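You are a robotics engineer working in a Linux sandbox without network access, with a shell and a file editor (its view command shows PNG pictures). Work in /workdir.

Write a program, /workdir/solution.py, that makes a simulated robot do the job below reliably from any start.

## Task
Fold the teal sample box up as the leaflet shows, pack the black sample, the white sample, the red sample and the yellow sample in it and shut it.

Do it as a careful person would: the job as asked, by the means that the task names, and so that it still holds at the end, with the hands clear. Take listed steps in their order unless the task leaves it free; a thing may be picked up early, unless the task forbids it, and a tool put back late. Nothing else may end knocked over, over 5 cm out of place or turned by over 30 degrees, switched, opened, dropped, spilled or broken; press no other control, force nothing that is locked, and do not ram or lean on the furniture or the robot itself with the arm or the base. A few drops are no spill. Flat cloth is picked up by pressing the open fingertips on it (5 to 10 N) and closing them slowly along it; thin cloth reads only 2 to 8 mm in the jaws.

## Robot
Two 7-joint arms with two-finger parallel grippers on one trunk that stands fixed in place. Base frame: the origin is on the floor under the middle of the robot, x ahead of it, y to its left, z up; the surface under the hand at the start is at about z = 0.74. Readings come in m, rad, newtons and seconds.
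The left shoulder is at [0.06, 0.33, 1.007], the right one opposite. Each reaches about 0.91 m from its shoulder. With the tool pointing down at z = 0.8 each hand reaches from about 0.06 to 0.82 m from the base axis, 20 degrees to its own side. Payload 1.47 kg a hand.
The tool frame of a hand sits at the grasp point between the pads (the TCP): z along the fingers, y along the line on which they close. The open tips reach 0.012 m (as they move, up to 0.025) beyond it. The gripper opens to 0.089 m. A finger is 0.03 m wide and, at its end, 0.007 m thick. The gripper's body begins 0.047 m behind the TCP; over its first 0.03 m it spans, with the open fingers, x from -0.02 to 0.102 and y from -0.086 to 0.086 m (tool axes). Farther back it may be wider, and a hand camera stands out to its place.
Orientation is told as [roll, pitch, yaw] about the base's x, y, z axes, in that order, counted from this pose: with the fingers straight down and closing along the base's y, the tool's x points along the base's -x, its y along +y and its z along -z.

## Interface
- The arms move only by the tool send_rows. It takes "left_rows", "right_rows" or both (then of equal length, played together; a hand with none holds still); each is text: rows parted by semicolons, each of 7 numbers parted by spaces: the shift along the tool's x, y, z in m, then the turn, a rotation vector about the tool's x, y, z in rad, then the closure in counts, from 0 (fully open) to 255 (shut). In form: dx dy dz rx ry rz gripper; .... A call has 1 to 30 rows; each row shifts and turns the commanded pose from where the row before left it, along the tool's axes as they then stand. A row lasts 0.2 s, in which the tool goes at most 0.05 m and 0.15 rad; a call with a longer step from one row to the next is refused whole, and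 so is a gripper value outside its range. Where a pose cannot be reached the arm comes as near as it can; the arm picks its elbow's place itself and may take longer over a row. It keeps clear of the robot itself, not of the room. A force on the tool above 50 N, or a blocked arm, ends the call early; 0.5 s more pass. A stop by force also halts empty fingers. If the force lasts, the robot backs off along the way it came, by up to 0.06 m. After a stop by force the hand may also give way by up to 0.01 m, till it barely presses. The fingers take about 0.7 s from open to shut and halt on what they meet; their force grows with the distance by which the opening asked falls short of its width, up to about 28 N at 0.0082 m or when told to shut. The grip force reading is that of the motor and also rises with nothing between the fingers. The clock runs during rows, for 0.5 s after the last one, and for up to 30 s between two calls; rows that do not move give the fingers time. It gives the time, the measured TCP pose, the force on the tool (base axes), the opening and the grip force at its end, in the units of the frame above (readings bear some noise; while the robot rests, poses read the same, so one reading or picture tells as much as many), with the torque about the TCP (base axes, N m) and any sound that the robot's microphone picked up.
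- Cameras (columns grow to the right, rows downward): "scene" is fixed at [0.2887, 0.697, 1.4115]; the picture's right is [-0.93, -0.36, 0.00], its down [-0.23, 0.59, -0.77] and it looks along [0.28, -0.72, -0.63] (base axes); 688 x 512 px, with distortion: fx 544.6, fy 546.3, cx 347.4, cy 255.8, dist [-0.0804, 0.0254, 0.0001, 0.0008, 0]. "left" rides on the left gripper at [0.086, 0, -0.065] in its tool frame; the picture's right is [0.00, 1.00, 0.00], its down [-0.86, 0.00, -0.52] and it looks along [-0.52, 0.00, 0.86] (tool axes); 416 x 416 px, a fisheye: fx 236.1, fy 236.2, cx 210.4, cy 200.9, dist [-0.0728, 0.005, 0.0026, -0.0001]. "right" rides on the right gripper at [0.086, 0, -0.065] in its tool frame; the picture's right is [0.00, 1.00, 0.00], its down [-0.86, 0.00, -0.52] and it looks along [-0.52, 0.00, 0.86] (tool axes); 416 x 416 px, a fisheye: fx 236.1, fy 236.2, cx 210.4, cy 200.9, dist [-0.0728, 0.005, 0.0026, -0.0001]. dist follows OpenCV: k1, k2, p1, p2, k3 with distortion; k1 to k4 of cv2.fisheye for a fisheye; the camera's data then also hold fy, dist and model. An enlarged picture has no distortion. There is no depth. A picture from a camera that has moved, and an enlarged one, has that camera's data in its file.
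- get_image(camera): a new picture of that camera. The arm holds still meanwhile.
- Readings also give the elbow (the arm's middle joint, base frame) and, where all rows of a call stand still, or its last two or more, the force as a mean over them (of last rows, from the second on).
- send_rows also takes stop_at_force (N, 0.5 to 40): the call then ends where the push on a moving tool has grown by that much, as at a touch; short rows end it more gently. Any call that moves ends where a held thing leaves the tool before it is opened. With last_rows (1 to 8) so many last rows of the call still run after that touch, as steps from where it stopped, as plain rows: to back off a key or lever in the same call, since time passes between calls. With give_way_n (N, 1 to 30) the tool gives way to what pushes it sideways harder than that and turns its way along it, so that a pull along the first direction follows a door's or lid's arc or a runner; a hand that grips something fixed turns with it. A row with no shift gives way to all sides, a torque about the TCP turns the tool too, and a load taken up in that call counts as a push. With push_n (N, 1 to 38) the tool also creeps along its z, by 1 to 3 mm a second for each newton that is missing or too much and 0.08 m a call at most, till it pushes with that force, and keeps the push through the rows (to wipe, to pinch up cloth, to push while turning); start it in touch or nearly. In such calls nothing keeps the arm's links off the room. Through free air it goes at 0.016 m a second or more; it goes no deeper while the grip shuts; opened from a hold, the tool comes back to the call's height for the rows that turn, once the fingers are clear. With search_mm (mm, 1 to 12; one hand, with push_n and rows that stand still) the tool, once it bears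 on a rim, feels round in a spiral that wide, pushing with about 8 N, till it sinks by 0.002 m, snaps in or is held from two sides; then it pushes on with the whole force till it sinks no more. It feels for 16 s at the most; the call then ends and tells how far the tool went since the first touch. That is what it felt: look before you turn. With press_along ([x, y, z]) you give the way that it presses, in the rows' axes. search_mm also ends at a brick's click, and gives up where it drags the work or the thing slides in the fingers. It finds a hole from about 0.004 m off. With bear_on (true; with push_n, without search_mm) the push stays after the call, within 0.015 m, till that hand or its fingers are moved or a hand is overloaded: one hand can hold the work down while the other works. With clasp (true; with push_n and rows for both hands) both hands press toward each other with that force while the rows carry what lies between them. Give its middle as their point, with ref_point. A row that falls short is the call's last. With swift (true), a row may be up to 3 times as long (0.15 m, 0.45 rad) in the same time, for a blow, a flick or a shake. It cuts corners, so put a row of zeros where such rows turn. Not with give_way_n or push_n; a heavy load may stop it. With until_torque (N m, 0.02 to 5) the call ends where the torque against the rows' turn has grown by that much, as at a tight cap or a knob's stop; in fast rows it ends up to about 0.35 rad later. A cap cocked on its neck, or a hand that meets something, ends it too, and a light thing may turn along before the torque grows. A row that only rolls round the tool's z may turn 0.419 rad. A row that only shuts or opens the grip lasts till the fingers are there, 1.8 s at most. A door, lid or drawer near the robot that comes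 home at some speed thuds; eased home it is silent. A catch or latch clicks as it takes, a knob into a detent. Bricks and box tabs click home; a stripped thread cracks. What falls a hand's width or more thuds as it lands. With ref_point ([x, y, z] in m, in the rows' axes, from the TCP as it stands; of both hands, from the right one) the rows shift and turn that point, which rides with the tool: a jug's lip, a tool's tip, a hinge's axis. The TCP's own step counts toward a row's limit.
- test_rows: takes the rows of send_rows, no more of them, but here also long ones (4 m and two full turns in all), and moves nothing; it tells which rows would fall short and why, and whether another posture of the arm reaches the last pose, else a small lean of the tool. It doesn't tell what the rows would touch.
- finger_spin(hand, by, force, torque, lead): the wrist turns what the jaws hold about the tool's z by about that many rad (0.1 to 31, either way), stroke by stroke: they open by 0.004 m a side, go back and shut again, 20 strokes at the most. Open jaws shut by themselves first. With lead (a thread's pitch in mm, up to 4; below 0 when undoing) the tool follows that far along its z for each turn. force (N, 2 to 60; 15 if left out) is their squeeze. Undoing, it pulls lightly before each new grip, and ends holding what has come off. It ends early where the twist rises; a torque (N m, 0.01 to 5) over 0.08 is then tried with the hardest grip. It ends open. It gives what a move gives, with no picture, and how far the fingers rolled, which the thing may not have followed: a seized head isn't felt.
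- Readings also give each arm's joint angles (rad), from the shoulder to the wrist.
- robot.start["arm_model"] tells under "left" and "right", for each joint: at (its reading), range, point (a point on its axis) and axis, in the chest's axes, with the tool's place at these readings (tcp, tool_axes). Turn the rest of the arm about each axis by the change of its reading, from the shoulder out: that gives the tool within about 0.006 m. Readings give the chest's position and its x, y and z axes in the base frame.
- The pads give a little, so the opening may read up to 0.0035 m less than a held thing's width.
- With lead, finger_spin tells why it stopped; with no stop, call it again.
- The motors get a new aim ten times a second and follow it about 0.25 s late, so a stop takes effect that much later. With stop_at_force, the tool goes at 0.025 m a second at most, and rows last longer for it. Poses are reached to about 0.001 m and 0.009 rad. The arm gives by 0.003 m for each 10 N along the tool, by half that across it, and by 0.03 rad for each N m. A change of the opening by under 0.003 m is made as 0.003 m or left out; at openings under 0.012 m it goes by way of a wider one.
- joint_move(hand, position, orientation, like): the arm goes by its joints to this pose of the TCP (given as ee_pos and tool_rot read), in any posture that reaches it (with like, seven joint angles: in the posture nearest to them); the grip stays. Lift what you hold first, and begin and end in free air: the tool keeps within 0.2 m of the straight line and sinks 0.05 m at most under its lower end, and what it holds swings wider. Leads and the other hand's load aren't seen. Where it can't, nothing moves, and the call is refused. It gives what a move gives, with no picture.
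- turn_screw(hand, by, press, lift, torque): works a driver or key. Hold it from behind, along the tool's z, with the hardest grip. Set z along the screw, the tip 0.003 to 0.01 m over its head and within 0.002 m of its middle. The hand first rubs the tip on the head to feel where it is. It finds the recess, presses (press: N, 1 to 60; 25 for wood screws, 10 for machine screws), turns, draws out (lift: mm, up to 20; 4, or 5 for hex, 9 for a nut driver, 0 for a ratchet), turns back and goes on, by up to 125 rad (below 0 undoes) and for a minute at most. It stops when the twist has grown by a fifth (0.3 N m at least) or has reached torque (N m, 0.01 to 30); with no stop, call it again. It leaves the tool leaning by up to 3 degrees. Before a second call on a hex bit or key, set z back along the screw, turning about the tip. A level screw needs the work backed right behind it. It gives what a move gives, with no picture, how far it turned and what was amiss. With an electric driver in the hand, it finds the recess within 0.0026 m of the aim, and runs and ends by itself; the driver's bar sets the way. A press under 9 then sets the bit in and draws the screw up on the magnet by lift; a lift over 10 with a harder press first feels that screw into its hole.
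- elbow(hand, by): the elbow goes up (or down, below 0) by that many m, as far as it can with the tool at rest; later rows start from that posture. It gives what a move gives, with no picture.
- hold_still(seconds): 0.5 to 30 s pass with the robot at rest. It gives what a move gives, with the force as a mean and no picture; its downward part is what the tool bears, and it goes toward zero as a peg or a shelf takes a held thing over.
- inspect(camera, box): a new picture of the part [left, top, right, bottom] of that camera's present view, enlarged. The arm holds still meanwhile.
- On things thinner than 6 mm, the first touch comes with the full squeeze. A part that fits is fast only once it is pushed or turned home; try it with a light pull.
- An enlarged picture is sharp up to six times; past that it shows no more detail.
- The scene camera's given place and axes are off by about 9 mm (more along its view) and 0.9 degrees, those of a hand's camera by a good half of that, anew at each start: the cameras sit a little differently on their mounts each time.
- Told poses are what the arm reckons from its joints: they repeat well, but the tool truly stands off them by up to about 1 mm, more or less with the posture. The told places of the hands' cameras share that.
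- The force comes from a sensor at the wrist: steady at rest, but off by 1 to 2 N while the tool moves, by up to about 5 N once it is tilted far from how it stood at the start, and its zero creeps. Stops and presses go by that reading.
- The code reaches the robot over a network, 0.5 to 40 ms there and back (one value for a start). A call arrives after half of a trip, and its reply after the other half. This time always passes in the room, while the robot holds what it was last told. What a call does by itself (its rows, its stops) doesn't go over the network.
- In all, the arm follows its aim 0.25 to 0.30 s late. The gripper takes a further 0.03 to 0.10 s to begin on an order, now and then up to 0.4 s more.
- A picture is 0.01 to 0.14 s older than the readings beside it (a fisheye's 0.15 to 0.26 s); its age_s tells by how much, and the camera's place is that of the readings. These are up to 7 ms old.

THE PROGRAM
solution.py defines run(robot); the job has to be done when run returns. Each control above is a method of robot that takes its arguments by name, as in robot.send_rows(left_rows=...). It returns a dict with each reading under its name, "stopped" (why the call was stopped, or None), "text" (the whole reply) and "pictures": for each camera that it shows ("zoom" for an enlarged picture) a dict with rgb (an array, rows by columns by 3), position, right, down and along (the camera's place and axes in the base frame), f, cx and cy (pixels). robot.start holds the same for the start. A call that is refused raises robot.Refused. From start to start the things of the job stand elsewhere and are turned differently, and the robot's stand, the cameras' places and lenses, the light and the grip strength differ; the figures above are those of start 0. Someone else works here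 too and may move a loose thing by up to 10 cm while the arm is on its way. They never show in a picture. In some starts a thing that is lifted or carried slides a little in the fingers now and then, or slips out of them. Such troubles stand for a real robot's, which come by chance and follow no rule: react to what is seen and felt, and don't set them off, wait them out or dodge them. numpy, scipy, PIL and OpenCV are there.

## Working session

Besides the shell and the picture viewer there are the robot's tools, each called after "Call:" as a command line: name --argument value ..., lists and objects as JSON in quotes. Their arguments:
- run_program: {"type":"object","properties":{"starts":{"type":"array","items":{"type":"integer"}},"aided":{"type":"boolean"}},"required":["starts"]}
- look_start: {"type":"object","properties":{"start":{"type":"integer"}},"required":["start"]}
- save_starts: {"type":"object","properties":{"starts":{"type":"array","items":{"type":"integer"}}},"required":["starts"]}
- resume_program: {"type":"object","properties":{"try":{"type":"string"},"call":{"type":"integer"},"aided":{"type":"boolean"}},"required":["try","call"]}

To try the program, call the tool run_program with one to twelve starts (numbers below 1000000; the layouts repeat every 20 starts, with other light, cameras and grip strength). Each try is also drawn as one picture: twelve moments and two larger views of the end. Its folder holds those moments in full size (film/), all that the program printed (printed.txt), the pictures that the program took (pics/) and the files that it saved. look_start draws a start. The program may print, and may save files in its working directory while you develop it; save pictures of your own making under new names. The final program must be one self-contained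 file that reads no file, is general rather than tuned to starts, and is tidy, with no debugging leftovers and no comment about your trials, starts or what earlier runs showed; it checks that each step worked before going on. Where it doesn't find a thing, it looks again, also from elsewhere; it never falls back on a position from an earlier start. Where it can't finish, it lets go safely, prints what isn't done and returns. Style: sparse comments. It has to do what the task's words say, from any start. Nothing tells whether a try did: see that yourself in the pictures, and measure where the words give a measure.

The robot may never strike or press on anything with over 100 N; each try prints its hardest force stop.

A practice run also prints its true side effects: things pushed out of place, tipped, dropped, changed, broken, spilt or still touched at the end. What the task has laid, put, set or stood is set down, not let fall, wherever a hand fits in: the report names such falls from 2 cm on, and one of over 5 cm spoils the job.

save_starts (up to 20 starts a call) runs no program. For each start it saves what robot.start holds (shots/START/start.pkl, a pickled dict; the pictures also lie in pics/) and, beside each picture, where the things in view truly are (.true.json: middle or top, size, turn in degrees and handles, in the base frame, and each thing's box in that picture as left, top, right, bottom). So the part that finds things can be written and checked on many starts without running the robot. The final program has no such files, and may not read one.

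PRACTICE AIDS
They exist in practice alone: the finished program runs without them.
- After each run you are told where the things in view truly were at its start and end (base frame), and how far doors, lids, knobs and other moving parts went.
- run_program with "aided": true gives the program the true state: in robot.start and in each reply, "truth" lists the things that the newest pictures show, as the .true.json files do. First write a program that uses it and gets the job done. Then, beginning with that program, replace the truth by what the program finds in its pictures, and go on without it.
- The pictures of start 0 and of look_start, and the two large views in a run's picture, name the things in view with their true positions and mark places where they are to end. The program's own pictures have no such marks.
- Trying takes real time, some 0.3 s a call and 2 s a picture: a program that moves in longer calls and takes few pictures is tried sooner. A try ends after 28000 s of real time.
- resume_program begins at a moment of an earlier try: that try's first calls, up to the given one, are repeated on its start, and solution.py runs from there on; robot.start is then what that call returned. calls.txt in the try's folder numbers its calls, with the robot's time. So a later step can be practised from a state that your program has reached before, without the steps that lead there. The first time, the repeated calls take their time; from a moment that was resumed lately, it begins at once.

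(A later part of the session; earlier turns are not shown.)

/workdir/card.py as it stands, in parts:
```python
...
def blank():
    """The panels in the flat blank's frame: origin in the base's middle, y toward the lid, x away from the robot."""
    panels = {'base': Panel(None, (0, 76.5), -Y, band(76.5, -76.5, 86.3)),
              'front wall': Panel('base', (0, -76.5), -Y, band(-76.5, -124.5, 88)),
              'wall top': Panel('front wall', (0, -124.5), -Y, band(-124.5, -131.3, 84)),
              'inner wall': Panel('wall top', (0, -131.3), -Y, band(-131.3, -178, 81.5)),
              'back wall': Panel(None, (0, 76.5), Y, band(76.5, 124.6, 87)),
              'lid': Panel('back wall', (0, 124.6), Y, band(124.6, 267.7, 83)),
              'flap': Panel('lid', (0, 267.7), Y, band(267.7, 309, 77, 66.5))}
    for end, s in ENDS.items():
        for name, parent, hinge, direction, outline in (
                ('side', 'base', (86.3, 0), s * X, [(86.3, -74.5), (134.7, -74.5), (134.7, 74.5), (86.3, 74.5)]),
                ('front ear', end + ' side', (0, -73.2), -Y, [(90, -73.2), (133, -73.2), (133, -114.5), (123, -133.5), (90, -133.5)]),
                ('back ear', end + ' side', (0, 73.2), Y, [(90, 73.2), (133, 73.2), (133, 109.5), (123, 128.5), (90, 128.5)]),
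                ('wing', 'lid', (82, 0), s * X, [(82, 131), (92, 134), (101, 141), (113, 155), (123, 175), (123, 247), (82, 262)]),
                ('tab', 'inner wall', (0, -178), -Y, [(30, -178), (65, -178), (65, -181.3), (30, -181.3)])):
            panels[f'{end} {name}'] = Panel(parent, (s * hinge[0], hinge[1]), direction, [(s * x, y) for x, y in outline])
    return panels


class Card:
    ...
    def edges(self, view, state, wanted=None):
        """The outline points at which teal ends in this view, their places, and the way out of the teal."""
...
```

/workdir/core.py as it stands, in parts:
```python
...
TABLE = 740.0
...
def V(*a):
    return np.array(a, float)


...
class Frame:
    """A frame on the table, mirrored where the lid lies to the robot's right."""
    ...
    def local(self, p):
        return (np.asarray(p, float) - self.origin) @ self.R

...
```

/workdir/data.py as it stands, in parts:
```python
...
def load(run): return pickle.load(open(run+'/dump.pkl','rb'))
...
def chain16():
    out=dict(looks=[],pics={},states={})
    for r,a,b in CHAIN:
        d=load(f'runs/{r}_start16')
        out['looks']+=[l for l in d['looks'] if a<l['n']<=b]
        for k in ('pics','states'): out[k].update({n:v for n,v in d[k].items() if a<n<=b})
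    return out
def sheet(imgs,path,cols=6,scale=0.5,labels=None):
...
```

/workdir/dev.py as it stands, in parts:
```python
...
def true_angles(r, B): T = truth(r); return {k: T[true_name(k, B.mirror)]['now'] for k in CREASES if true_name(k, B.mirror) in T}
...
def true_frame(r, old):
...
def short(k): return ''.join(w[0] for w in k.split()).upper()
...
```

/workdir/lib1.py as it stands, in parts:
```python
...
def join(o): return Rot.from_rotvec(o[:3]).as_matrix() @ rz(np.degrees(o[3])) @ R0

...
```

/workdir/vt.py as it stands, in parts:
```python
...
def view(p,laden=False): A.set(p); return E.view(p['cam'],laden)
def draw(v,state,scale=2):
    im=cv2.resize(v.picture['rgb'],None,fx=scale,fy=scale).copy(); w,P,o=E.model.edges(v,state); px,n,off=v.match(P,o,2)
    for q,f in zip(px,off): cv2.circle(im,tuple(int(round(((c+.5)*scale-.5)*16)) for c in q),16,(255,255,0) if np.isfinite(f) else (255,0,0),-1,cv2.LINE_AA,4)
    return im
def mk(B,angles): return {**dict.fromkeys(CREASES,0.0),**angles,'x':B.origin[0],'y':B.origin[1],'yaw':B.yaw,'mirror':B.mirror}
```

```bash
cd /workdir && cat job.py
```

```text
ENDS = {'near': -1, 'far': 1}
SLOTS = {'black': (36.5, 29), 'white': (-36.5, 29), 'red': (36.5, -25), 'yellow': (-36.5, -25)}
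INSET = 33.0


def U(a):
    """The direction at this angle from the box's y, seen from its side."""
    return V(0, cos(a), sin(a))


def W(a):
    return V(0, -cos(a), sin(a))


def pusher(frame, hinge, e, length, a, tilt=20.0, low=10.0, bite=3.0, camera=-1):
    """Shut fingers, leaning toward e, whose narrow side holds at angle a a panel that lay along e."""
    along, out = cos(a) * e + sin(a) * UP, sin(a) * e - cos(a) * UP
    back, side = sin(tilt) * e + cos(tilt) * UP, cos(tilt) * e - sin(tilt) * UP
    if a < 90 - tilt:
        bite *= min(1, (90 - tilt - a) / 30) if bite > 0 else 1
        corner = hinge + (length - bite) * along + 1.5 * out - (low - 3) * back + 3 * side
    else:
        corner = hinge + (length - low + 3) * along + 4.5 * out
    return frame.tip(corner + 12 * side - 3 * back, lean(e, tilt) @ camera_toward(camera * e))


def steps(*states, size=6.0):
    """States between the given ones, at most `size` apart."""
    states = np.array(states, float)
    out = [states[0]]
    for a, b in zip(states, states[1:]):
        out += list(np.linspace(a, b, int(np.ceil(np.max(np.abs(b - a)) / size + 1e-9)) + 1)[1:])
    return out


class Job:
    def __init__(self, robot):
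        self.arms = Arms(robot)
        self.eyes = Eyes(self.arms)
        self.angles = dict.fromkeys(CREASES, 0.0)
        self.box = self.table = self.holder = None
        self.unloaded = 0.0
        self.station = -60.0
        self.samples = {}
        self.lid_hand, self.front_hand = 'left', 'right'

    def outward(self, hand):
        return Y if hand == self.lid_hand else -Y

    def look(self, hand, *free, shift=8.0):
        self.box, self.angles = self.eyes.card(hand, self.box, self.angles, free, shift)

    def hover(self, hand, x, y, camera, height=125.0, opening=0.0):
        pose = self.box.tip((x, y, height), camera_toward(camera), opening)
        way = [pose]
        if self.arms.aim[hand].R[:, 0] @ pose.R[:, 0] < 0.7:
            aside = self.box.R @ self.outward(hand) * 90
            way = [self.arms.aim[hand].moved(aside), pose.moved(aside), pose]
        self.arms.travel(hand, *way, height=min(height, 125))

    def park(self, hand, height=260.0):
        pose = Frame.flat(self.table.origin[0] + 40, 400 * SIDE[hand]).tip((0, 0, 260), camera_toward(Y * SIDE[hand]), OPEN)
        self.arms.travel(hand, pose, height=height)

    def hold(self, hand, x, y, tilt, opening=0.0, camera=None, newtons=22):
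        """Press the card on the table at this spot, unless the hand is there already."""
        e = self.outward(hand)
        pose = self.box.tip((x, y, 3), lean(e, tilt) @ camera_toward(e if camera is None else camera), opening)
        now = self.arms.aim[hand]
        if self.holder == hand and np.linalg.norm((now.p - pose.p)[:2]) < 17 and np.abs(now.R - pose.R).max() < 0.1:
            return self.arms.keep_pressing(hand, self.unloaded + newtons)
        self.release()
        self.arms.travel(hand, pose.moved(35 * UP).above(70), height=90)
        self.arms.go(hand, pose.moved(60 * UP))
        self.holder = hand
        self.unloaded = self.arms.press(hand, pose, newtons)

    def hold_base(self, x=0.0):
        if self.angles['inner wall'] > 80:
            self.hold(self.front_hand, x, -30, 20)
        else:
            self.hold(self.lid_hand, x, 40, 30)

    def release(self):
        hand, self.holder = self.holder, None
        if hand:
            self.arms.shift(hand, 20 * UP, step=5)

    def inset(self, y):
        return self.table.local(self.box.world((0, y, 0)))[0]

    def line_up(self, looker, y, inset=INSET, along=None, within=5):
        """Slide the card till its middle line at y lies this far from the table's edge, and the base at `along`."""
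        for _ in range(10):
            off = V(inset - self.inset(y), 0 if along is None else along - self.table.local(self.box.origin)[1], 0)
            if abs(off[0]) < within and abs(off[1]) < 15:
                return
            self.hold_base(12 if off[0] < -12 else 0)
            d = self.table.R @ off * min(1, 45 / np.linalg.norm(off))
            self.arms.keep_pressing(self.holder, self.unloaded + 14)
            self.arms.rub(self.holder, self.arms.aim[self.holder].moved(d), self.unloaded + 14)
            self.box = Frame(self.box.origin + 0.7 * d, self.box.R)
            self.look(looker, shift=35)
        raise Trouble('the card does not slide on the table')

    def clear_of_robot(self, looker, y):
        """Leave room for the fingers between the near panels and the robot's stand."""
        if self.box.world((0, y, 0))[0] < 360:
            self.line_up(looker, y, min(372 - self.table.origin[0], 95), within=8)

    def survey(self):
        for hand, side in SIDE.items():
            self.arms.travel(hand, Pose(V(470, 370 * side, 1080), camera_toward(Y * side) @ DOWN, OPEN), height=280)
        self.box, self.table, self.samples = self.eyes.survey()
        self.lid_hand, self.front_hand = ('left', 'right')[::self.box.mirror]

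    def workplace(self):
        """A place along the table's edge where card and hands keep clear of the samples' boards."""
        spots = self.table.local([sample.origin for sample in self.samples.values()])[:, :2]
        used = np.float32([(0, -190), (120, -190), (175, -135), (205, -45), (205, 250), (120, 315), (0, 315)])

        def cost(y):
            gap = min(-cv2.pointPolygonTest(used, (float(p[0]), float(p[1] - y)), True) for p in spots)
            return abs(y + 60) - 10 * min(gap, 100)
        return min(np.arange(-130.0, 11, 5), key=cost)

    def drag(self, y, within):
        hand, middle = self.lid_hand, V(0, 55, 0)
        goal = self.table.world(V(INSET, y, 0) + middle)
        for _ in range(7):
            self.arms.travel(hand, self.box.tip(middle + 230 * UP, camera_toward(X), OPEN), height=150)
            self.look(hand, shift=110)
            start = self.box.world(middle)
            turn = self.table.yaw - self.box.yaw
            off = (goal - start) @ self.table.R
            if abs(off[0]) < within and abs(off[1]) < 12 and abs(turn) < within / 4:
                return
            pose = self.box.tip(middle + 3 * UP, camera_toward(X), OPEN)
            self.arms.go(hand, pose.moved(25 * UP))
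            zero = self.arms.press(hand, pose, 12)
            self.arms.rub(hand, self.arms.aim[hand].turned(start, rz(turn)).moved(goal - start), zero + 12)
            self.arms.shift(hand, 15 * UP, step=5)
            self.box = Frame(self.table.world((INSET, y, 0)), self.table.R)
        raise Trouble('the blank does not follow the fingers')

    def set_up(self):
        self.survey()
        self.station = self.workplace()
        self.drag(self.station, 16)
        views = []
        for hand in (self.lid_hand, self.front_hand):
            for x, along, height, camera in ((20, 130, 200, Y), (0, 50, 260, X), (20, -30, 170, -Y))[::int(self.outward(hand)[1])]:
                self.arms.travel(hand, self.box.tip((x, along, height), camera_toward(camera), OPEN), height=150)
                views.append(self.eyes.view(hand))
            self.park(hand)
        self.box, self.table = self.eyes.calibrate(views, self.box, self.table)
        self.drag(self.station, 4)

    def fold(self, hand, frame, hinge, e, length, start, top, hold=0.0, camera=-1):
        def at(a, bite=3.0):
            low = np.interp(a, (0, 20, 50, 80), (11, 16, 16, 10))
            return pusher(frame, hinge, e, length, a, np.interp(a, (120, 160), (20, 12)), low, bite, camera)
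        first = max(0.0, min(start, 0.45 * start + 18))
        clear = at(first, -14)
        self.arms.go(hand, clear.moved(45 * UP))
        self.arms.feel(hand, clear)
        way = [at(a) for a in steps(first, top)]
        self.arms.go(hand, *way, step=5)
        if hold:
            self.arms.settle(hand, way[-1])
            self.arms.wait(hold)
        self.note(hand)
        back = [at(a) for a in steps(top, max(0.45 * (top - 20), 20), size=10)]
        self.arms.go(hand, *back, back[-1].moved(frame.R @ (8 * e + 50 * UP)), step=10)

    def seesaw(self, name, holder, worker, spot, hinge, length):
        """Tip the card over the table's edge, so that the fingers get under a far panel and start its fold."""
        axis = np.cross(self.table.R[:, 0], UP)
        for _ in range(3):
            self.hover(worker, 110, hinge[1], -X)
            self.line_up(worker, spot, within=8)
            self.hold(holder, 22 - self.inset(spot), spot, 10, OPEN, newtons=30)
            self.look(worker, name, shift=12)
            level = self.arms.aim[holder]
            self.arms.go(holder, level.turned(self.table.origin, rot(axis, 8.5)), turn=1)
            self.arms.keep_pressing(holder, self.unloaded + 31)
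            self.note(holder)
            self.fold(worker, self.box.turned(self.table.origin, rot(axis, 6)), hinge, X, length, self.angles[name], 80)
            self.arms.go(holder, level, turn=1)
            self.hover(worker, 110, hinge[1], -X)
            self.angles[name] = 35
            self.look(worker, name, shift=12)
            self.release()
            if self.angles[name] > 24:
                return
        raise Trouble(f'the {name} does not come up')

    def stand_up(self, name, hand, hinge, length, least, top):
        """Overfold a side or a wing till it stays upright by itself."""
        e = X * np.sign(hinge[0])
        self.hover(hand, 110 * e[0], hinge[1], -e)
        self.look(hand, name, shift=12)
        for _ in range(4):
            self.fold(hand, self.box, hinge, e, length, self.angles[name], top, hold=12)
            self.hover(hand, 110 * e[0], hinge[1], -e)
            self.angles[name] = least
            self.look(hand, name)
            if self.angles[name] >= least:
                return
            if self.angles[name] > 60:
                top = min(top + (least - self.angles[name]) / 0.65, 175)
        raise Trouble(f'the {name} does not stay up')

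    def sides(self):
        hinges = {end: V(86.3 * s, -35, 1.5) for end, s in ENDS.items()}
        self.arms.travel(self.lid_hand, self.box.tip((0, 90, 125), camera_toward(Y), OPEN), height=125)
        self.seesaw('far side', self.lid_hand, self.front_hand, 25, hinges['far'], 48.4)
        for end in ('far', 'near'):
            if end == 'near':
                self.clear_of_robot(self.front_hand, 0)
            self.hold_base()
            self.stand_up(end + ' side', self.front_hand, hinges[end], 48.4, 86, 151)

    def ears(self, hand, which):
        """The inner finger sweeps each ear round; the outer one backs the side."""
        e = self.outward(hand)
        names = [f'{end} {which} ear' for end in ENDS]
        self.hover(hand, 0, 95 * e[1], e, opening=62)
        self.look(hand, *names, shift=12)
        for name, s in zip(names, ENDS.values()):
            def at(b, off=0.0):
                q = V(86.3 * s, 0, 20) + 73.2 * e + np.interp(b, (90, 165), (35, 45)) * (cos(b) * e - s * sin(b) * X)
                q += (1.5 + off) * (sin(b) * e + s * cos(b) * X) + 15 * e + s * np.interp(b, (0, 35, 80, 100), (12, 7, 7, 0)) * X
                opening = np.clip(87.8 - s * q[0] + np.interp(b, (100, 130), (10, 0)), 13, 62) if b > 90 else 62
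                return self.box.tip(q, camera_toward(e), opening, -s * X)
            top = 156
            for _ in range(4):
                first = max(0, self.angles[name] - 25)
                clear = at(first, 36 if first == 0 else 0)
                self.arms.go(hand, clear.moved(45 * UP))
                self.arms.feel(hand, clear)
                self.arms.go(hand, *[at(b) for b in steps(first, top)], step=6)
                self.arms.wait(1.5)
                self.note(hand)
                self.arms.go(hand, *[at(b) for b in (145, 120, 100, 92)], at(92, 12), at(92, 12).moved(50 * UP), step=8)
                self.hover(hand, 0, 95 * e[1], e, opening=62)
                self.angles[name] = 86
                self.look(hand, name, name.split()[0] + ' side')
                if self.angles[name] >= 82:
                    break
                if self.angles[name] > 60:
                    top = min(top + (86 - self.angles[name]) / 0.6, 168)
            else:
                raise Trouble(f'the {name} does not stay in')

    def front_ears(self):
        self.ears(self.front_hand, 'front')

    def front_wall(self):
        hand, names = self.front_hand, ('front wall', 'wall top', 'inner wall')
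        self.line_up(hand, -150)
        self.hold_base()
        self.fold(hand, self.box, V(-62, -76.5, 1.5), -Y, 104.8, 0, 70, camera=1)
        self.hover(hand, 0, -150, -Y, 150)
        self.angles['front wall'] = 30
        self.look(hand, 'front wall')
        if self.angles['front wall'] < 15:
            raise Trouble('the front wall does not come up')

        def at(a, over, bite=3.0):
            angle = a + over
            bend = V(0, -76.5, 1.5) + 48 * W(a) + 6.8 * W(a + min(over * over / 90, 96)) + 24 * sin(max(angle - 160, 0)) * W(angle - 90)
            return pusher(self.box, bend, -Y, np.interp(angle, (140, 165), (46.7, 66)), angle, low=13, bite=bite, camera=1)
        start = (self.angles['front wall'] - 3, 2)
        self.arms.go(hand, at(*start, -14).moved(30 * UP))
        self.arms.feel(hand, at(*start, -14))
        self.arms.go(hand, *[at(*s) for s in steps(start, (70, 12), (90, 15), (90, 50), (89, 80), (90, 104))], step=5)
        self.note(hand)
        way = [at(*s) for s in steps((90, 104), (80, 85), (60, 65), (42, 45), size=8)]
        self.arms.go(hand, *way, way[-1].moved(self.box.R @ V(0, -10, 50)), step=8)
        self.hover(hand, 0, -130, X, 160, 62)
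        self.angles.update(zip(names, (50, 50, 2)))
        self.look(hand, *names[:2])

    def roll(self):
        """Bring the inner wall over and down between the fingers, pinch it home and seat its tabs."""
        hand, Q = self.front_hand, camera_toward(X)

        def over(a, bent):
            angle = a + bent
            tilt = np.interp(angle, (195, 262), (40, 0))
            q = V(0, -76.5, 1.5) + 48 * W(a) + 6.8 * W(a + min(bent, 90)) + 35 * W(angle) + 1.5 * W(angle - 90)
            q -= U(tilt) * np.interp(angle, (125, 155), (7, 0))
            opening = (q[1] + 78) / cos(tilt) + np.interp(angle, (180, 215), (6, 0)) if angle > 180 else 62
            return self.box.tip(q, lean(-Y, tilt) @ Q, min(opening, 62), Y)

        def down(angle, tilt, depth):
            q = V(0, -76.5, 49.5) + 6.8 * W(185) + depth * W(angle) + 1.5 * W(angle - 90)
            opening = (q[1] + 78) / cos(tilt) if tilt > 0 else (q - V(0, -78, 50)) @ U(tilt)
            return self.box.tip(q, lean(-Y, tilt) @ Q, opening, Y)
        start = (self.angles['front wall'] - 7, self.angles['wall top'] + 1)
        clear = over(*start).moved(self.box.R @ (-20 * Y))
        self.arms.go(hand, clear.moved(40 * UP))
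        self.arms.feel(hand, clear)
        self.arms.go(hand, *[over(*s) for s in steps(start, (55, 58), (75, 70), (90, 85), (90, 120), size=4)], step=4)
        self.note(hand)
        self.arms.go(hand, *[down(*s) for s in ((225, 15, 37), (235, 2, 40), (245, -8, 42))], step=2, turn=3)
        self.note(hand)
        for s in ((252, -7, 42), (258, -4, 42), (264, -1, 41), (270, 2, 41)):
            self.arms.go(hand, down(*s), step=1.5, turn=1)
        self.note(hand)
        self.arms.grip(hand, 0)
        for _ in range(4):
            self.note(hand)
            if self.arms.pose(hand).opening < 11.5:
                break
            for tilt in (-6, 4):
                self.arms.go(hand, down(270, tilt, 41).opened(0), turn=2)
        else:
            raise Trouble('the inner wall does not go home')
        self.arms.grip(hand, 30)
        self.arms.shift(hand, 70 * UP, step=10)
        self.arms.grip(hand, 0)
        self.angles.update({name: 90.0 for name in CREASES if name.endswith(('side', 'front ear', 'front wall', 'top', 'inner wall'))})
        self.hover(hand, 0, -71, X)
        self.look(hand)
        seat = self.box.tip((0, -72, 52), Q)
        self.arms.go(hand, seat.moved(25 * UP))
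        self.arms.press(hand, seat, 20)
        self.arms.shift(hand, 30 * UP, step=10)
        self.hover(hand, 0, -71, X)
        self.look(hand, 'front wall')
        if self.angles['front wall'] < 85:
            raise Trouble('the front wall is not locked')

    def back_ears(self):
        self.release()
        self.hover(self.lid_hand, 0, 170, Y)
        self.hold_base()
        self.ears(self.lid_hand, 'back')

    def lid_pusher(self, x, length, wall, lid=0.0, bite=4.0, camera=1):
        tilt = np.interp(wall, (0, 70), (45, 35))
        if lid == 0:
            return pusher(self.box, V(x, 76.5, 1.5), Y, length, wall, tilt, 14, bite, camera)
        return pusher(self.box, V(x, 76.5, 49.6), Y, length - 48.1, 90 + lid, tilt, 14, bite, camera)

    def raise_lid(self, x, length, gap, hold):
        hand = self.lid_hand
        self.hover(hand, 0, 240, -Y)
        self.look(hand, 'back wall', shift=12)
        self.line_up(hand, 280)
        self.hold_base()

        def at(wall, lid=0.0, bite=4.0):
            return self.lid_pusher(x, length, wall, lid, bite, -1)
        start = max(self.angles['back wall'] - 1, 0)
        self.arms.go(hand, at(start, 0, -gap).moved(70 * UP))
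        self.arms.feel(hand, at(start, 0, -gap))
        self.arms.go(hand, *[at(*s) for s in steps((start, 0), (90, 0), (90, 20), size=4)], step=10)
        self.arms.wait(hold)
        self.note(hand)
        way = [at(*s) for s in steps((90, 20), (90, 0), (40, 0), size=10)]
        self.arms.go(hand, *way, way[-1].moved(self.box.R @ V(0, 40, 30)), step=15)
        self.angles.update({'back wall': 42, 'lid': 5})
        self.arms.travel(hand, self.box.tip((0, 200, 250), camera_toward(X)), height=250)
        self.look(hand, 'back wall')
        if self.angles['back wall'] < 25:
            raise Trouble('the back wall does not come up')

    def back_wall(self):
        """Crease the back wall, then lay the lid down again as a backing for its wings and flap."""
        hand = self.lid_hand
        self.hover(hand, 0, 200, -Y)
        self.line_up(hand, 280, along=self.station - 70)
        self.raise_lid(-55, 232.5, 16, 0.5)

        def at(a):
            return self.box.tip(V(0, 76.5, 1.5) + 175 * U(a) + (1.5 + 7 * sin(a)) * U(a + 90), camera_toward(X))
        self.arms.go(hand, at(self.angles['back wall'] + 14))
        self.arms.go(hand, *[at(a) for a in steps(self.angles['back wall'] + 14, 5)], step=10)
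        self.arms.press(hand, at(0), 8)
        self.arms.wait(10)
        self.arms.shift(hand, 50 * UP, step=10)
        self.hover(hand, 0, 260, X)
        self.angles.update({'back wall': 3, 'lid': 0})
        self.look(hand, 'back wall')

    def flap(self):
        hand = self.lid_hand
        self.hover(hand, 0, 310, Y)
        for _ in range(3):
            self.line_up(hand, 290, within=7)
            self.hold(self.front_hand, 0, 205, 25, camera=X)
            self.angles['back wall'] = 0
            self.look(hand, shift=12)
            self.fold(hand, self.box, V(-56, 267.7, 1.5), Y, 41.3, 0, 100, camera=1)
            self.hover(hand, 0, 310, Y)
            self.angles['flap'] = 48
            self.look(hand, 'flap')
            if self.angles['flap'] > 30:
                return
        raise Trouble('the flap does not come up')

    def wings(self):
        hinges = {end: V(82 * s, 230, 1.5) for end, s in ENDS.items()}
        self.hold(self.front_hand, 0, 160, 25, camera=X)
        self.seesaw('far wing', self.front_hand, self.lid_hand, 152, hinges['far'], 41)
        for end in ('far', 'near'):
            if end == 'near':
                self.clear_of_robot(self.lid_hand, 230)
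            self.hold(self.front_hand, 0, 160, 25, camera=X)
            self.stand_up(end + ' wing', self.lid_hand, hinges[end], 41, 90.5, 159)

    def open_box(self):
        self.hold_base()
        self.raise_lid(-60, 192, 45, 12)
        self.line_up(self.lid_hand, 0, 122, self.station, within=12)
        self.release()
        self.park(self.lid_hand)
        self.hover(self.front_hand, 0, -20, -Y, 160)
        self.look(self.front_hand, 'back wall', shift=15)
        self.park(self.front_hand)

    def grasp_pose(self, hand, sample, height, opening):
        """Fingers across the sample's length, the camera outward, leaning to the shoulder as far as the reach needs."""
        d = sample.origin - shoulder(hand)
        camera = sample.R[:, 1] * np.sign(sample.R[:, 1] @ rz(heading(d) + SIDE[hand] * 70)[:, 0])
        for tilt in range(0, 31, 2):
            Q = lean(-rz(heading(d))[:, 0], tilt) @ camera_toward(camera)
            pose = Frame(sample.origin, np.eye(3)).tip((0, 0, 0), Q, opening)
            if spare_reach(hand, pose.moved(-pose.R[:, 2] * 110)) > 15:
                break
        return pose.moved(-pose.R[:, 2] * height)

    def pack(self, name):
        hand = 'left' if self.samples[name].origin[1] > 0 else 'right'
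        self.arms.travel(hand, self.grasp_pose(hand, self.samples[name], 110, OPEN), height=0)
        self.samples[name] = self.eyes.sample(hand, name, self.samples[name], 110)
        self.arms.go(hand, self.grasp_pose(hand, self.samples[name], 40, OPEN))
        sample = self.samples[name] = self.eyes.sample(hand, name, self.samples[name], 30)
        self.arms.go(hand, self.grasp_pose(hand, sample, 12, 80), step=20)
        pose = self.grasp_pose(hand, sample, -11, 60)
        self.arms.feel(hand, pose.opened(80))
        self.arms.grip(hand, 54)
        self.note(hand)
        self.arms.shift(hand, -pose.R[:, 2] * 60, step=12, carrying=True)
        pitch = np.degrees(np.arcsin(pose.R[2, 0]))

        def at(height):
            put = self.box.tip((*SLOTS[name], 10 + height), camera_toward(-Y), 60)
            return put.turned(put.p + put.R[:, 2] * overhang(60), rot(put.R[:, 1], pitch)).opened(54)
        high = Pose(V(self.box.origin[0] + 60, 380 * SIDE[hand], TABLE + 290), pose.R, 54)
        self.arms.go(hand, high, at(250)._replace(p=high.p), at(250), at(130), step=30, carrying=True)
        self.look(hand, shift=20)
        self.arms.go(hand, at(60), step=20, carrying=True)
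        self.arms.feel(hand, at(8))
        self.arms.go(hand, at(-2), step=1.5, touch=2)
        self.note(hand)
        self.arms.grip(hand, 66)
        self.arms.shift(hand, 60 * UP, step=10)
        self.arms.shift(hand, 70 * UP)
        self.look(hand)
        self.park(hand)

    def shut(self):
        lid_hand, hand = self.lid_hand, self.front_hand
        self.arms.travel(hand, self.box.tip((0, -20, 170), camera_toward(-Y)), height=250)
        self.look(hand, 'back wall', shift=20)
        self.hover(hand, 0, -190, -Y, 200)

        def behind(wall, lid=0.0):
            return self.lid_pusher(-40, 192, wall, lid, 3)

        def on_flap(lid, flap, off=0.0):
            angle = 90 + lid + flap
            axis = np.interp(angle, (188, 275), (92, 120))
            corner = V(0, 76.5, 49.6) + 143.1 * U(90 + lid) + 24 * U(angle) + (4.5 + off) * U(angle - 90)
            return self.box.tip(corner + 12 * U(axis + 90) - 3 * U(axis), lean(Y, 90 - axis) @ camera_toward(-Y))

        def backstop(off):
            return pusher(self.box, V(0, 76.5 + off, 1.5), Y, 48, 90, low=9, camera=1)
        start = self.angles['back wall'] - 4
        self.arms.travel(lid_hand, behind(start).moved(self.box.R @ (55 * Y)), height=240)
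        self.arms.feel(lid_hand, behind(start))
        self.arms.go(lid_hand, *[behind(*s) for s in steps((start, 0), (90, 0), (90, 51), size=4)], step=10)
        self.note(lid_hand)
        self.arms.go(hand, on_flap(50, 48, 30))
        self.arms.go(hand, *[on_flap(*s) for s in steps((50, 48), (51, 76))], step=6)
        self.arms.go(lid_hand, behind(90, 51).moved(self.box.R @ V(0, 15, 15)), backstop(30).moved(100 * UP), backstop(30), step=20)
        self.arms.go(lid_hand, backstop(0), step=4)
        self.note(hand)
        self.arms.go(hand, *[on_flap(*s) for s in steps((51, 76), (56, 90), (62, 104), (69, 112), size=3)], step=6)
        self.note(hand)
        self.arms.go(hand, *[on_flap(*s) for s in steps((69, 112), (74, 110), (76, 106), size=2)], step=4)
        self.note(hand)
        self.arms.go(hand, on_flap(76, 106, 8), on_flap(76, 106, 15).moved(10 * UP), step=3)
        self.arms.shift(hand, 40 * UP, step=15)
        self.arms.go(hand, self.box.tip((0, -45, 100), camera_toward(-Y)), step=15)
        self.arms.feel(hand, self.box.tip((0, -45, 52), camera_toward(-Y)), step=3, limit=8)
        self.arms.wait(5)
        self.note(hand)
        self.arms.shift(hand, 20 * UP, step=5)
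        self.arms.go(lid_hand, backstop(20), backstop(60).moved(100 * UP), step=10)
        self.park(lid_hand)
        self.hover(hand, 0, -20, -Y, 160)
        self.angles.update({'back wall': 88, 'lid': 91, 'flap': 88})
        self.look(hand, 'lid')
        self.park(hand)

    def stages(self):
        stages = [('setting the blank at the table edge', self.set_up), ('the sides', self.sides), ('the front ears', self.front_ears),
                  ('the front wall', self.front_wall), ('rolling the inner wall in', self.roll), ('the back ears', self.back_ears),
                  ('the back wall', self.back_wall), ('the flap', self.flap), ('the wings', self.wings), ('raising the lid', self.open_box)]
        stages += [(f'packing the {name} sample', lambda name=name: self.pack(name)) for name in SLOTS]
        return stages + [('shutting the lid', self.shut)]
```

```bash
cd /workdir && cat devtruth.py dev.py mk.py data.py vt.py t1.py; nproc; free -g
```

```text
import pickle
CREASES = [f'{e} {p}' for e in ('near', 'far') for p in ('side', 'front ear', 'back ear', 'wing')] + ['front wall', 'wall top', 'inner wall', 'back wall', 'lid', 'flap']
class Eyes:
    def __init__(s, arms): s.arms = arms
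    def view(s, hand): return s.arms.call('get_image', camera=hand)['pictures'][hand]
    def survey(s):
        P = {}
        for h in ('left', 'right', 'scene'): s.view(h); P.update(truth(s.arms.now))
        s.arms.now['truth'] = list(P.values()); B = true_frame(s.arms.now, None); g = s.arms
        h = 'right'; R = camera_toward(-Y) @ DOWN; keep = g.aim[h]
        g.go(h, Pose(V(235, -110, 900), R, 0), Pose(V(235, -110, 800), R, 0)); g.feel(h, Pose(V(235, -110, 756), R, 0))
        g.go(h, Pose(V(480, -110, 756), R, 0), step=4, touch=3); g.shift(h, -6 * X); g.shift(h, 10 * X, step=0.7, touch=2.5); edge = g.pose(h).p[0] + 7; print('edge %.1f' % edge)
        g.shift(h, -15 * X); g.travel(h, keep, height=200)
        return B, Frame.flat(edge, 0, 0, B.mirror), {k: true_sample(P[k + ' sample']) for k in SLOTS}
    def calibrate(s, views, B, T): return B, T
    def card(s, hand, B, angles, free, shift):
        s.view(hand); B = true_frame(s.arms.now, B); t = true_angles(s.arms.now, B)
        for cam in ('scene', 'left' if hand == 'right' else 'right'):
            if any(k not in t for k in free): s.view(cam); t = {**true_angles(s.arms.now, B), **t}
        if any(k not in t for k in free): print('   unseen', [k for k in free if k not in t])
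        return B, {**angles, **t}
    def sample(s, hand, name, old, within):
        s.view(hand); return true_sample(truth(s.arms.now)[name + ' sample'])
import pickle, traceback
def truth(r): return {t['name'].replace('teal sample box ', ''): t for t in r.get('truth') or []}
def true_name(k, m):
    n, f = ('left', 'right')[::m]
    return k.replace('near', n).replace('far', f).replace('wing', 'lid wing').replace('flap', 'lid flap')
def true_angles(r, B): T = truth(r); return {k: T[true_name(k, B.mirror)]['now'] for k in CREASES if true_name(k, B.mirror) in T}
def true_sample(t): return Frame(V(*t['centre']) * 1000 + 9 * UP, rz(t['yaw']))
def true_frame(r, old):
    T = truth(r); ys = []
    for k, off in (('left side', 90), ('right side', 90), ('front wall', 0), ('back wall', 0), ('lid', 0), ('lid flap', 0), ('wall top', 0), ('inner wall', 0)):
        if k in T: ys.append(heading(T[k]['axis']) - off)
    b = T.get('teal sample box'); y0 = b['yaw'] if b else old.yaw + (180 if old.mirror < 0 else 0)
    if not ys: return old
    yaw = y0 + np.mean([wrap(y - y0, 180) for y in ys] + ([0] * 4 if b else []))
    os_ = [V(*b['centre'][:2])] if b else []
    for k, v in (('left side', (-86.3, 0)), ('right side', (86.3, 0)), ('front wall', (0, -76.5)), ('back wall', (0, 76.5))):
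        if k in T: os_.append(V(*T[k]['pivot'][:2]) - rz(yaw)[:2, :2] @ V(*v) / 1000)
    if not os_: return old
    return Frame.flat(*np.mean(os_, 0) * 1000, wrap(yaw, 180), 1 if cos(yaw) > 0 else -1)
def short(k): return ''.join(w[0] for w in k.split()).upper()
class Dev(Job):
    shown = {}
    def state(s):
        t = true_angles(s.arms.now, s.box); ch = {k: v for k, v in t.items() if abs(v - s.shown.get(k, 0)) > 1.5}; s.shown.update(ch)
        b = truth(s.arms.now).get('teal sample box', {})
        return ' '.join('%s=%.0f' % (short(k), v) for k, v in ch.items()) + (' tilt%d' % b['tilt'] if b.get('tilt') else '')
    def note(s, hand): print('  *%d %s F%s w%.1f' % (N[0], s.state(), np.round(s.arms.force(hand)).astype(int), s.arms.pose(hand).opening))
    def look(s, hand, *free, **k):
        before = (s.box, dict(s.angles)); n0 = N[0] + 1
        try: Job.look(s, hand, *free, **k)
        finally:
            LOOKS.append(dict(n=n0, hand=hand, free=free, k=k, box=(before[0].origin, before[0].R), angles=before[1], stage=STAGE[0])); s.keep()
        T = true_frame(s.arms.now, s.box); t = true_angles(s.arms.now, s.box); e = T.local(s.box.origin)
        err = ' '.join('%s:%.0f(%+.0f)' % (short(f), s.angles[f], s.angles[f] - t[f] if f in t else 99) for f in free)
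        print('  %d in%.0f y%.0f %.1f e(%.1f %.1f %.1f) %s | %s' % (N[0], s.inset(0), s.table.local(s.box.origin)[1], s.box.yaw - s.table.yaw, e[0], e[1], s.box.yaw - T.yaw, err, s.state()))
    def keep(s): STATES[N[0]] = pickle.dumps(dict(box=(s.box.origin, s.box.R), table=(s.table.origin, s.table.R), station=s.station, holder=s.holder, unloaded=s.unloaded, angles=s.angles, samples={k: (v.origin, v.R) for k, v in s.samples.items()}, mount=getattr(s.eyes, 'mount', None), aim={h: tuple(p) for h, p in s.arms.aim.items()}))
N = [0]; LOOKS = []; PICS = {}; STATES = {}; STAGE = ['']
def run(robot):
    job = Dev(robot); call = job.arms.call; first = 0
    def logged(name, **k):
        r = call(name, **k); N[0] += 1
        if name == 'get_image': PICS[N[0]] = dict(cam=k['camera'], pic=r['pictures'][k['camera']], truth=r.get('truth'), poses={h: tuple(job.arms.pose(h)) for h in SIDE}, stage=STAGE[0])
        for l in r['text'].split('\n'):
            if name != 'get_image' and l.strip() and not l.startswith(('left_', 'right_', 'chest', 'time', 'left joints allow', 'right joints allow', 'stops so far')) and 'as much as was asked' not in l and 'left the tool' not in l: print('  NOTE[%d]' % N[0], l[:230])
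        return r
    job.arms.call = logged
    if RESUME:
        N[0], first, st = RESUME; st = pickle.loads(st)
        job.box, job.table, job.angles = Frame(*st['box']), Frame(*st['table']), st['angles']; job.samples = {k: Frame(*v) for k, v in st['samples'].items()}
        job.station = st.get('station', -60.0); job.holder = st.get('holder', 'right'); job.unloaded = st.get('unloaded', -3.0); job.lid_hand, job.front_hand = ('left', 'right')[::job.box.mirror]; job.arms.aim = {h: Pose(*p) for h, p in st['aim'].items()}
        if st['mount'] is not None: job.eyes.mount = st['mount']
    try:
        for i, (name, stage) in enumerate(job.stages()):
            if not first <= i < LAST: continue
            print('[%d] %s @%d' % (i, name, N[0])); STAGE[0] = name
            if job.box: job.keep()
            stage()
        print('DONE', N[0])
    except Trouble as e: print('TROUBLE', N[0], e, [f.name for f in traceback.extract_tb(e.__traceback__)][1:], job.state() if job.box else '')
    finally:
        if job.box: job.keep()
        pickle.dump(dict(looks=LOOKS, pics=PICS, states=STATES), open('dump.pkl', 'wb'))
import sys,pickle,os
# mk.py truth|dev [last] [run call stage]
a=sys.argv[1:]; parts={'truth':['core','devtruth','job','dev'],'dev':['core','sight','job','dev'],'final':['core','sight','job','main']}[a[0]]
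s=''.join(open(p+'.py').read() for p in parts)
if a[0]!='final':
    if os.environ.get('EXP'): s+=open(os.environ['EXP']).read()
    s+='LAST = %s\n'%(a[1] if len(a)>1 else 99)
    s+='RESUME = %r\n'%((int(a[3]),int(a[4]),pickle.load(open(a[2]+'/dump.pkl','rb'))['states'][int(a[3])]),) if len(a)>2 else 'RESUME = None\n'
else: s=''.join(l for l in s.splitlines(True) if 'self.note(' not in l)
open('solution.py','w').write(s); compile(s,'s','exec')
import pickle, numpy as np, cv2
def load(run): return pickle.load(open(run+'/dump.pkl','rb'))
CHAIN=[('034',0,65),('038',65,146),('039',146,168),('041',168,225),('042',225,258),('043',258,370),('045',370,999)]
def chain16():
    out=dict(looks=[],pics={},states={})
    for r,a,b in CHAIN:
        d=load(f'runs/{r}_start16')
        out['looks']+=[l for l in d['looks'] if a<l['n']<=b]
        for k in ('pics','states'): out[k].update({n:v for n,v in d[k].items() if a<n<=b})
    return out
def sheet(imgs,path,cols=6,scale=0.5,labels=None):
    ims=[]
    for i,im in enumerate(imgs):
        im=cv2.resize(np.ascontiguousarray(im[:,:,::-1]),None,fx=scale,fy=scale,interpolation=cv2.INTER_AREA if scale<1 else cv2.INTER_LINEAR)
        if labels: cv2.putText(im,str(labels[i]),(2,12),0,0.42,(0,255,255),1)
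        ims.append(im)
    h=max(i.shape[0] for i in ims); w=max(i.shape[1] for i in ims)
    S=np.zeros((h*((len(ims)+cols-1)//cols),w*cols,3),'u1')
    for i,im in enumerate(ims): S[i//cols*h:i//cols*h+im.shape[0],i%cols*w:i%cols*w+im.shape[1]]=im
    cv2.imwrite(path,S)
import sys, time, pickle, numpy as np, cv2
from data import *
exec(''.join(open(p+'.py').read() for p in ('core','card','sight')))
src=open('dev.py').read(); exec(src[:src.index('class Dev')])
class FakeArms:
    def set(s,p): s.p=p
    def call(s,name,camera): return {'pictures':{camera:s.p['pic']}}
    def pose(s,h): return Pose(*s.p['poses'][h])
A=FakeArms(); E=Eyes(A)
def view(p,laden=False): A.set(p); return E.view(p['cam'],laden)
def draw(v,state,scale=2):
    im=cv2.resize(v.picture['rgb'],None,fx=scale,fy=scale).copy(); w,P,o=E.model.edges(v,state); px,n,off=v.match(P,o,2)
    for q,f in zip(px,off): cv2.circle(im,tuple(int(round(((c+.5)*scale-.5)*16)) for c in q),16,(255,255,0) if np.isfinite(f) else (255,0,0),-1,cv2.LINE_AA,4)
    return im
def mk(B,angles): return {**dict.fromkeys(CREASES,0.0),**angles,'x':B.origin[0],'y':B.origin[1],'yaw':B.yaw,'mirror':B.mirror}
from vt import *
d=chain16(); P=d['pics']
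B=true_frame(P[42],None); print(B.origin,B.yaw)
views=[view(P[n]) for n in (40,42,44,47,49,51)]
st=mk(B,{}); sp={'x':5,'y':5,'yaw':3}
for h in SIDE:
    for k in range(6): st[h,k]=0.0; sp[h,k]=4 if k<3 else 0.6
t=time.time(); st,db=E.refine(views,st,sp,(14,10,6,4,3,2,2)); print(time.time()-t)
print({k:round(float(v),2) for k,v in st.items() if k in sp}); print(np.round(list(db.values()),2))
pickle.dump({h:V(*(st[h,k] for k in range(6))) for h in SIDE},open('v/mount16.pkl','wb'))
sheet([draw(v,st) for v in views[:6:5]]+[draw(views[2],st)],'v/a.png',2,1)
B=Frame.flat(st['x'],st['y'],st['yaw'])
# mean signed offsets per model edge
rows={}
for v in views:
    w,Pt,o=E.model.edges(v,st); px,n,off=v.match(Pt,o,4); sc=np.linalg.norm(v.pixels(Pt+o)-px,axis=1)
    for i,f,s in zip(w,off,sc): rows.setdefault((E.model.names[E.model.owner[i]],tuple(np.round(E.model.tangents[i,:2],2).tolist())),[]).append(f/s)
print('; '.join('%s%s n%d %.0f%% %.1f±%.1f'%(short(k[0]),k[1],len(v),100*np.isfinite(v).mean(),np.nanmean(v),np.nanstd(v)) for k,v in rows.items() if len(v)>8 and np.isfinite(v).any()))
2
               total        used        free      shared  buff/cache   available
Mem:               3           0           3           0           0           3
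Swap:              0           0           0
```

```bash
cd /workdir && sed -i 's/band(-131.3, -178, 81.5)/band(-131.3, -178, 82.4)/; s/band(76.5, 124.6, 87)/band(76.5, 124.6, 88)/; s/band(267.7, 309, 77, 66.5)/band(267.7, 308.5, 77, 66.5)/; s/(123, 175), (123, 247)/(122.6, 175), (122.6, 247)/' card.py && cat > t2.py <<'EOF'
from vt import *
d=chain16(); P=d['pics']; E.mount=pickle.load(open('v/mount16.pkl','rb'))
sel=[int(a) for a in sys.argv[1:]]
ims=[]
for l in d['looks']:
    if sel and l['n'] not in sel: continue
    p=P[l['n']]; B=Frame(*l['box']); v=view(p,laden=l['stage'].startswith('packing') and l['k'].get('shift')==20)
    T=true_frame(p,B); ta=true_angles(p,T); shift=l['k'].get('shift',8)
    t=time.time(); st,db,share=E.fit(v,mk(B,l['angles']),l['free'],shift,min(shift/3,25)); t=time.time()-t
    e=T.local(V(st['x'],st['y'],TABLE))
    bad=' '.join('%s%+.0f'%(short(k),st[k]-ta[k]) for k in ta if k not in l['free'] and abs(st[k]-ta[k])>4)
    print('%d %s %s sh%d e(%.1f %.1f %.1f) d(%.1f %.1f) s%.2f n%d %s | %s %.1fs'%(l['n'],l['stage'][4:12],l['hand'][0],shift,e[0],e[1],st['yaw']-T.yaw,db['x'],db['y'],share,len(E.model.edges(v,st)[0]),' '.join('%s:%.0f(%+.0f~%.1f)'%(short(f),st[f],st[f]-ta.get(f,-99),db[f]) for f in l['free']),bad,t))
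    if sel: ims.append(draw(v,st))
if sel: sheet(ims,'v/a.png',2,1 if len(ims)<3 else 0.8,sel)
EOF
python3 t2.py
```

```text
15 ing the  l sh110 e(-0.1 -1.0 0.1) d(0.2 0.2) s0.99 n422  |  1.1s
27 ing the  l sh110 e(-0.7 -0.6 0.3) d(0.2 0.2) s0.98 n407  |  1.2s
38 ing the  l sh110 e(-0.3 -0.9 0.2) d(0.2 0.2) s0.99 n421  |  1.1s
54 ing the  l sh110 e(-0.7 -0.4 0.2) d(0.2 0.2) s0.98 n421  |  1.2s
65 ing the  l sh110 e(-0.3 -0.9 -0.1) d(0.2 0.2) s0.98 n421  |  1.1s
79 sides r sh12 e(-1.2 1.0 0.5) d(0.3 0.3) s0.94 n176 FS:1(+1~0.9) |  0.3s
90 sides r sh12 e(-0.3 0.5 0.2) d(0.2 0.3) s0.96 n173 FS:35(-2~1.8) |  0.3s
102 sides r sh12 e(-1.0 0.7 0.3) d(0.2 0.3) s0.99 n174 FS:34(-2~1.9) |  0.3s
111 sides r sh8 e(-1.1 1.1 0.4) d(0.4 0.4) s0.73 n160 FS:92(-1~0.5) | FFE+32 FBE+32 0.3s
113 sides r sh15 e(-0.8 0.4 0.1) d(0.3 0.3) s0.89 n203  |  0.1s
115 sides r sh15 e(-1.1 0.5 0.1) d(0.3 0.5) s0.87 n204  |  0.1s
118 sides r sh12 e(1.0 -0.2 -0.1) d(0.3 0.5) s0.98 n179 NS:2(+2~1.0) |  0.3s
128 sides r sh8 e(1.0 0.5 0.1) d(0.4 0.9) s0.76 n159 NS:87(-1~0.5) | NFE+13 NBE+13 0.3s
130 front ea r sh12 e(-1.0 0.3 0.3) d(0.4 0.2) s0.96 n221 NFE:-14(-1~0.7) FFE:-32(+67~0.7) |  0.5s
138 front ea r sh8 e(-1.2 0.3 0.2) d(0.4 0.2) s0.96 n242 NFE:86(-2~0.7) NS:86(+1~0.8) |  0.6s
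146 front ea r sh8 e(-1.2 0.8 0.2) d(0.4 0.2) s0.95 n246 FFE:84(-2~0.7) FS:88(-0~0.8) |  0.6s
148 front wa r sh15 e(-0.9 0.3 -0.0) d(0.3 0.2) s0.94 n306  |  0.2s
150 front wa r sh15 e(-0.8 0.0 -0.0) d(0.2 0.2) s0.92 n350  |  0.2s
157 front wa r sh8 e(-0.6 0.7 0.1) d(0.5 0.6) s0.96 n213 FW:29(+128~0.4) |  0.5s
166 front wa r sh8 e(0.6 -0.8 -0.1) d(0.3 0.4) s0.95 n472 FW:39(+0~0.8) WT:45(+144~2.4) |  1.1s
185 ing the  r sh8 e(-0.0 -0.1 -0.1) d(0.3 0.7) s0.92 n193  | WT+11 IW-10 0.2s
198 ing the  r sh8 e(0.2 -0.4 0.0) d(0.3 0.8) s0.92 n194 FW:90(+0~0.9) | WT-10 IW+10 0.5s
209 back ear l sh12 e(1.1 -0.9 0.2) d(0.5 0.3) s0.99 n167 NBE:-13(-0~0.7) FBE:-33(-1~0.7) |  0.5s
217 back ear l sh8 e(2.5 -1.6 0.3) d(0.5 0.3) s0.97 n181 NBE:84(-1~0.7) NS:89(-0~0.7) |  0.5s
225 back ear l sh8 e(1.4 -2.0 0.1) d(0.5 0.3) s0.96 n192 FBE:84(-1~0.8) FS:90(-0~0.7) |  0.5s
229 back wal l sh15 e(0.7 -1.1 0.1) d(0.5 0.2) s0.97 n172  |  0.1s
231 back wal l sh15 e(0.3 -0.9 0.3) d(0.6 0.2) s1.00 n159  |  0.1s
233 back wal l sh12 e(0.3 -2.7 0.3) d(0.5 0.4) s0.98 n173 BW:-0(-0~0.1) |  0.7s
241 back wal l sh8 e(0.2 -2.0 -0.0) d(0.4 0.4) s0.97 n354 BW:38(+137~0.6) |  1.1s
258 back wal l sh8 e(-0.4 -2.3 -0.1) d(0.4 0.2) s0.98 n244 BW:3(+1~0.2) |  0.7s
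270 flap l sh12 e(1.6 -2.2 0.4) d(0.8 0.3) s1.00 n142  |  0.1s
276 flap l sh8 e(2.1 -1.9 0.5) d(0.8 0.5) s0.98 n130 F:49(-0~0.8) |  0.2s
301 wings l sh12 e(1.1 -2.3 0.2) d(1.3 0.7) s0.91 n105 FW:-3(-3~1.8) |  0.2s
311 wings l sh12 e(3.4 -1.6 0.6) d(1.3 0.6) s0.92 n106 FW:11(-23~3.2) |  0.2s
323 wings l sh12 e(-0.1 -1.5 0.3) d(0.7 0.5) s1.00 n124 FW:24(-10~5.2) |  0.2s
332 wings l sh8 e(0.8 -1.3 0.6) d(0.7 0.5) s0.99 n100 FW:94(-1~0.6) |  0.2s
343 wings l sh35 e(-0.5 -0.5 0.0) d(0.6 0.4) s0.97 n143  |  0.2s
347 wings l sh35 e(-0.2 -0.4 0.2) d(0.6 0.4) s0.97 n158  |  0.2s
360 wings l sh12 e(0.9 -4.2 -0.1) d(0.6 0.7) s0.96 n114 NW:-2(-2~1.8) | BW-6 0.2s
370 wings l sh8 e(1.4 -4.8 -0.7) d(0.7 0.6) s0.91 n117 NW:94(+0~0.5) |  0.2s
381 ing the  l sh12 e(0.0 -1.5 -0.1) d(0.4 0.3) s0.98 n174 BW:6(-1~0.7) |  0.6s
390 ing the  l sh35 e(1.0 -1.5 0.3) d(0.5 0.3) s0.98 n164  |  0.1s
406 ing the  l sh35 e(0.4 -1.7 0.2) d(0.5 0.3) s0.96 n163  |  0.2s
413 ing the  l sh35 e(-0.0 -1.7 -0.1) d(0.5 0.4) s0.97 n168  |  0.2s
426 ing the  l sh8 e(-0.9 -1.6 -0.3) d(0.4 0.5) s0.93 n442 BW:44(-1~1.0) |  1.1s
435 ing the  l sh35 e(-0.1 -1.6 0.1) d(0.5 0.4) s0.97 n323  |  0.2s
454 ing the  l sh35 e(-0.7 -1.7 0.1) d(0.5 0.4) s0.94 n322  |  0.2s
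463 ing the  l sh35 e(0.0 -1.2 0.2) d(0.6 0.4) s0.92 n254  |  0.2s
467 ing the  r sh15 e(-0.9 0.6 0.4) d(0.5 0.2) s0.98 n179 BW:40(+1~1.9) |  0.6s
479 ing the  l sh20 e(0.7 -3.5 0.1) d(0.6 0.6) s0.97 n166  |  0.2s
486 ing the  l sh8 e(-1.2 -1.2 0.3) d(0.4 0.5) s0.97 n251  |  0.2s
498 ing the  l sh20 e(0.9 -1.6 0.3) d(0.7 0.7) s0.98 n163  |  0.2s
505 ing the  l sh8 e(-1.2 1.0 0.3) d(0.4 0.5) s0.96 n253  |  0.2s
517 ing the  r sh20 e(-0.4 0.7 0.3) d(0.6 0.2) s0.99 n126  |  0.2s
524 ing the  r sh8 e(-1.9 -0.2 0.4) d(0.5 0.2) s0.99 n199  |  0.2s
536 ing the  r sh20 e(-0.3 0.8 0.3) d(0.6 0.2) s0.98 n129  |  0.2s
543 ing the  r sh8 e(-1.2 1.1 0.4) d(0.5 0.2) s1.00 n186  |  0.2s
546 ting the r sh20 e(0.3 -0.1 0.5) d(0.6 0.2) s0.95 n235 BW:39(-0~1.8) |  0.6s
567 ting the r sh8 e(-1.2 0.8 0.5) d(0.2 0.2) s0.98 n229 L:90(-2~0.6) |  0.7s
```

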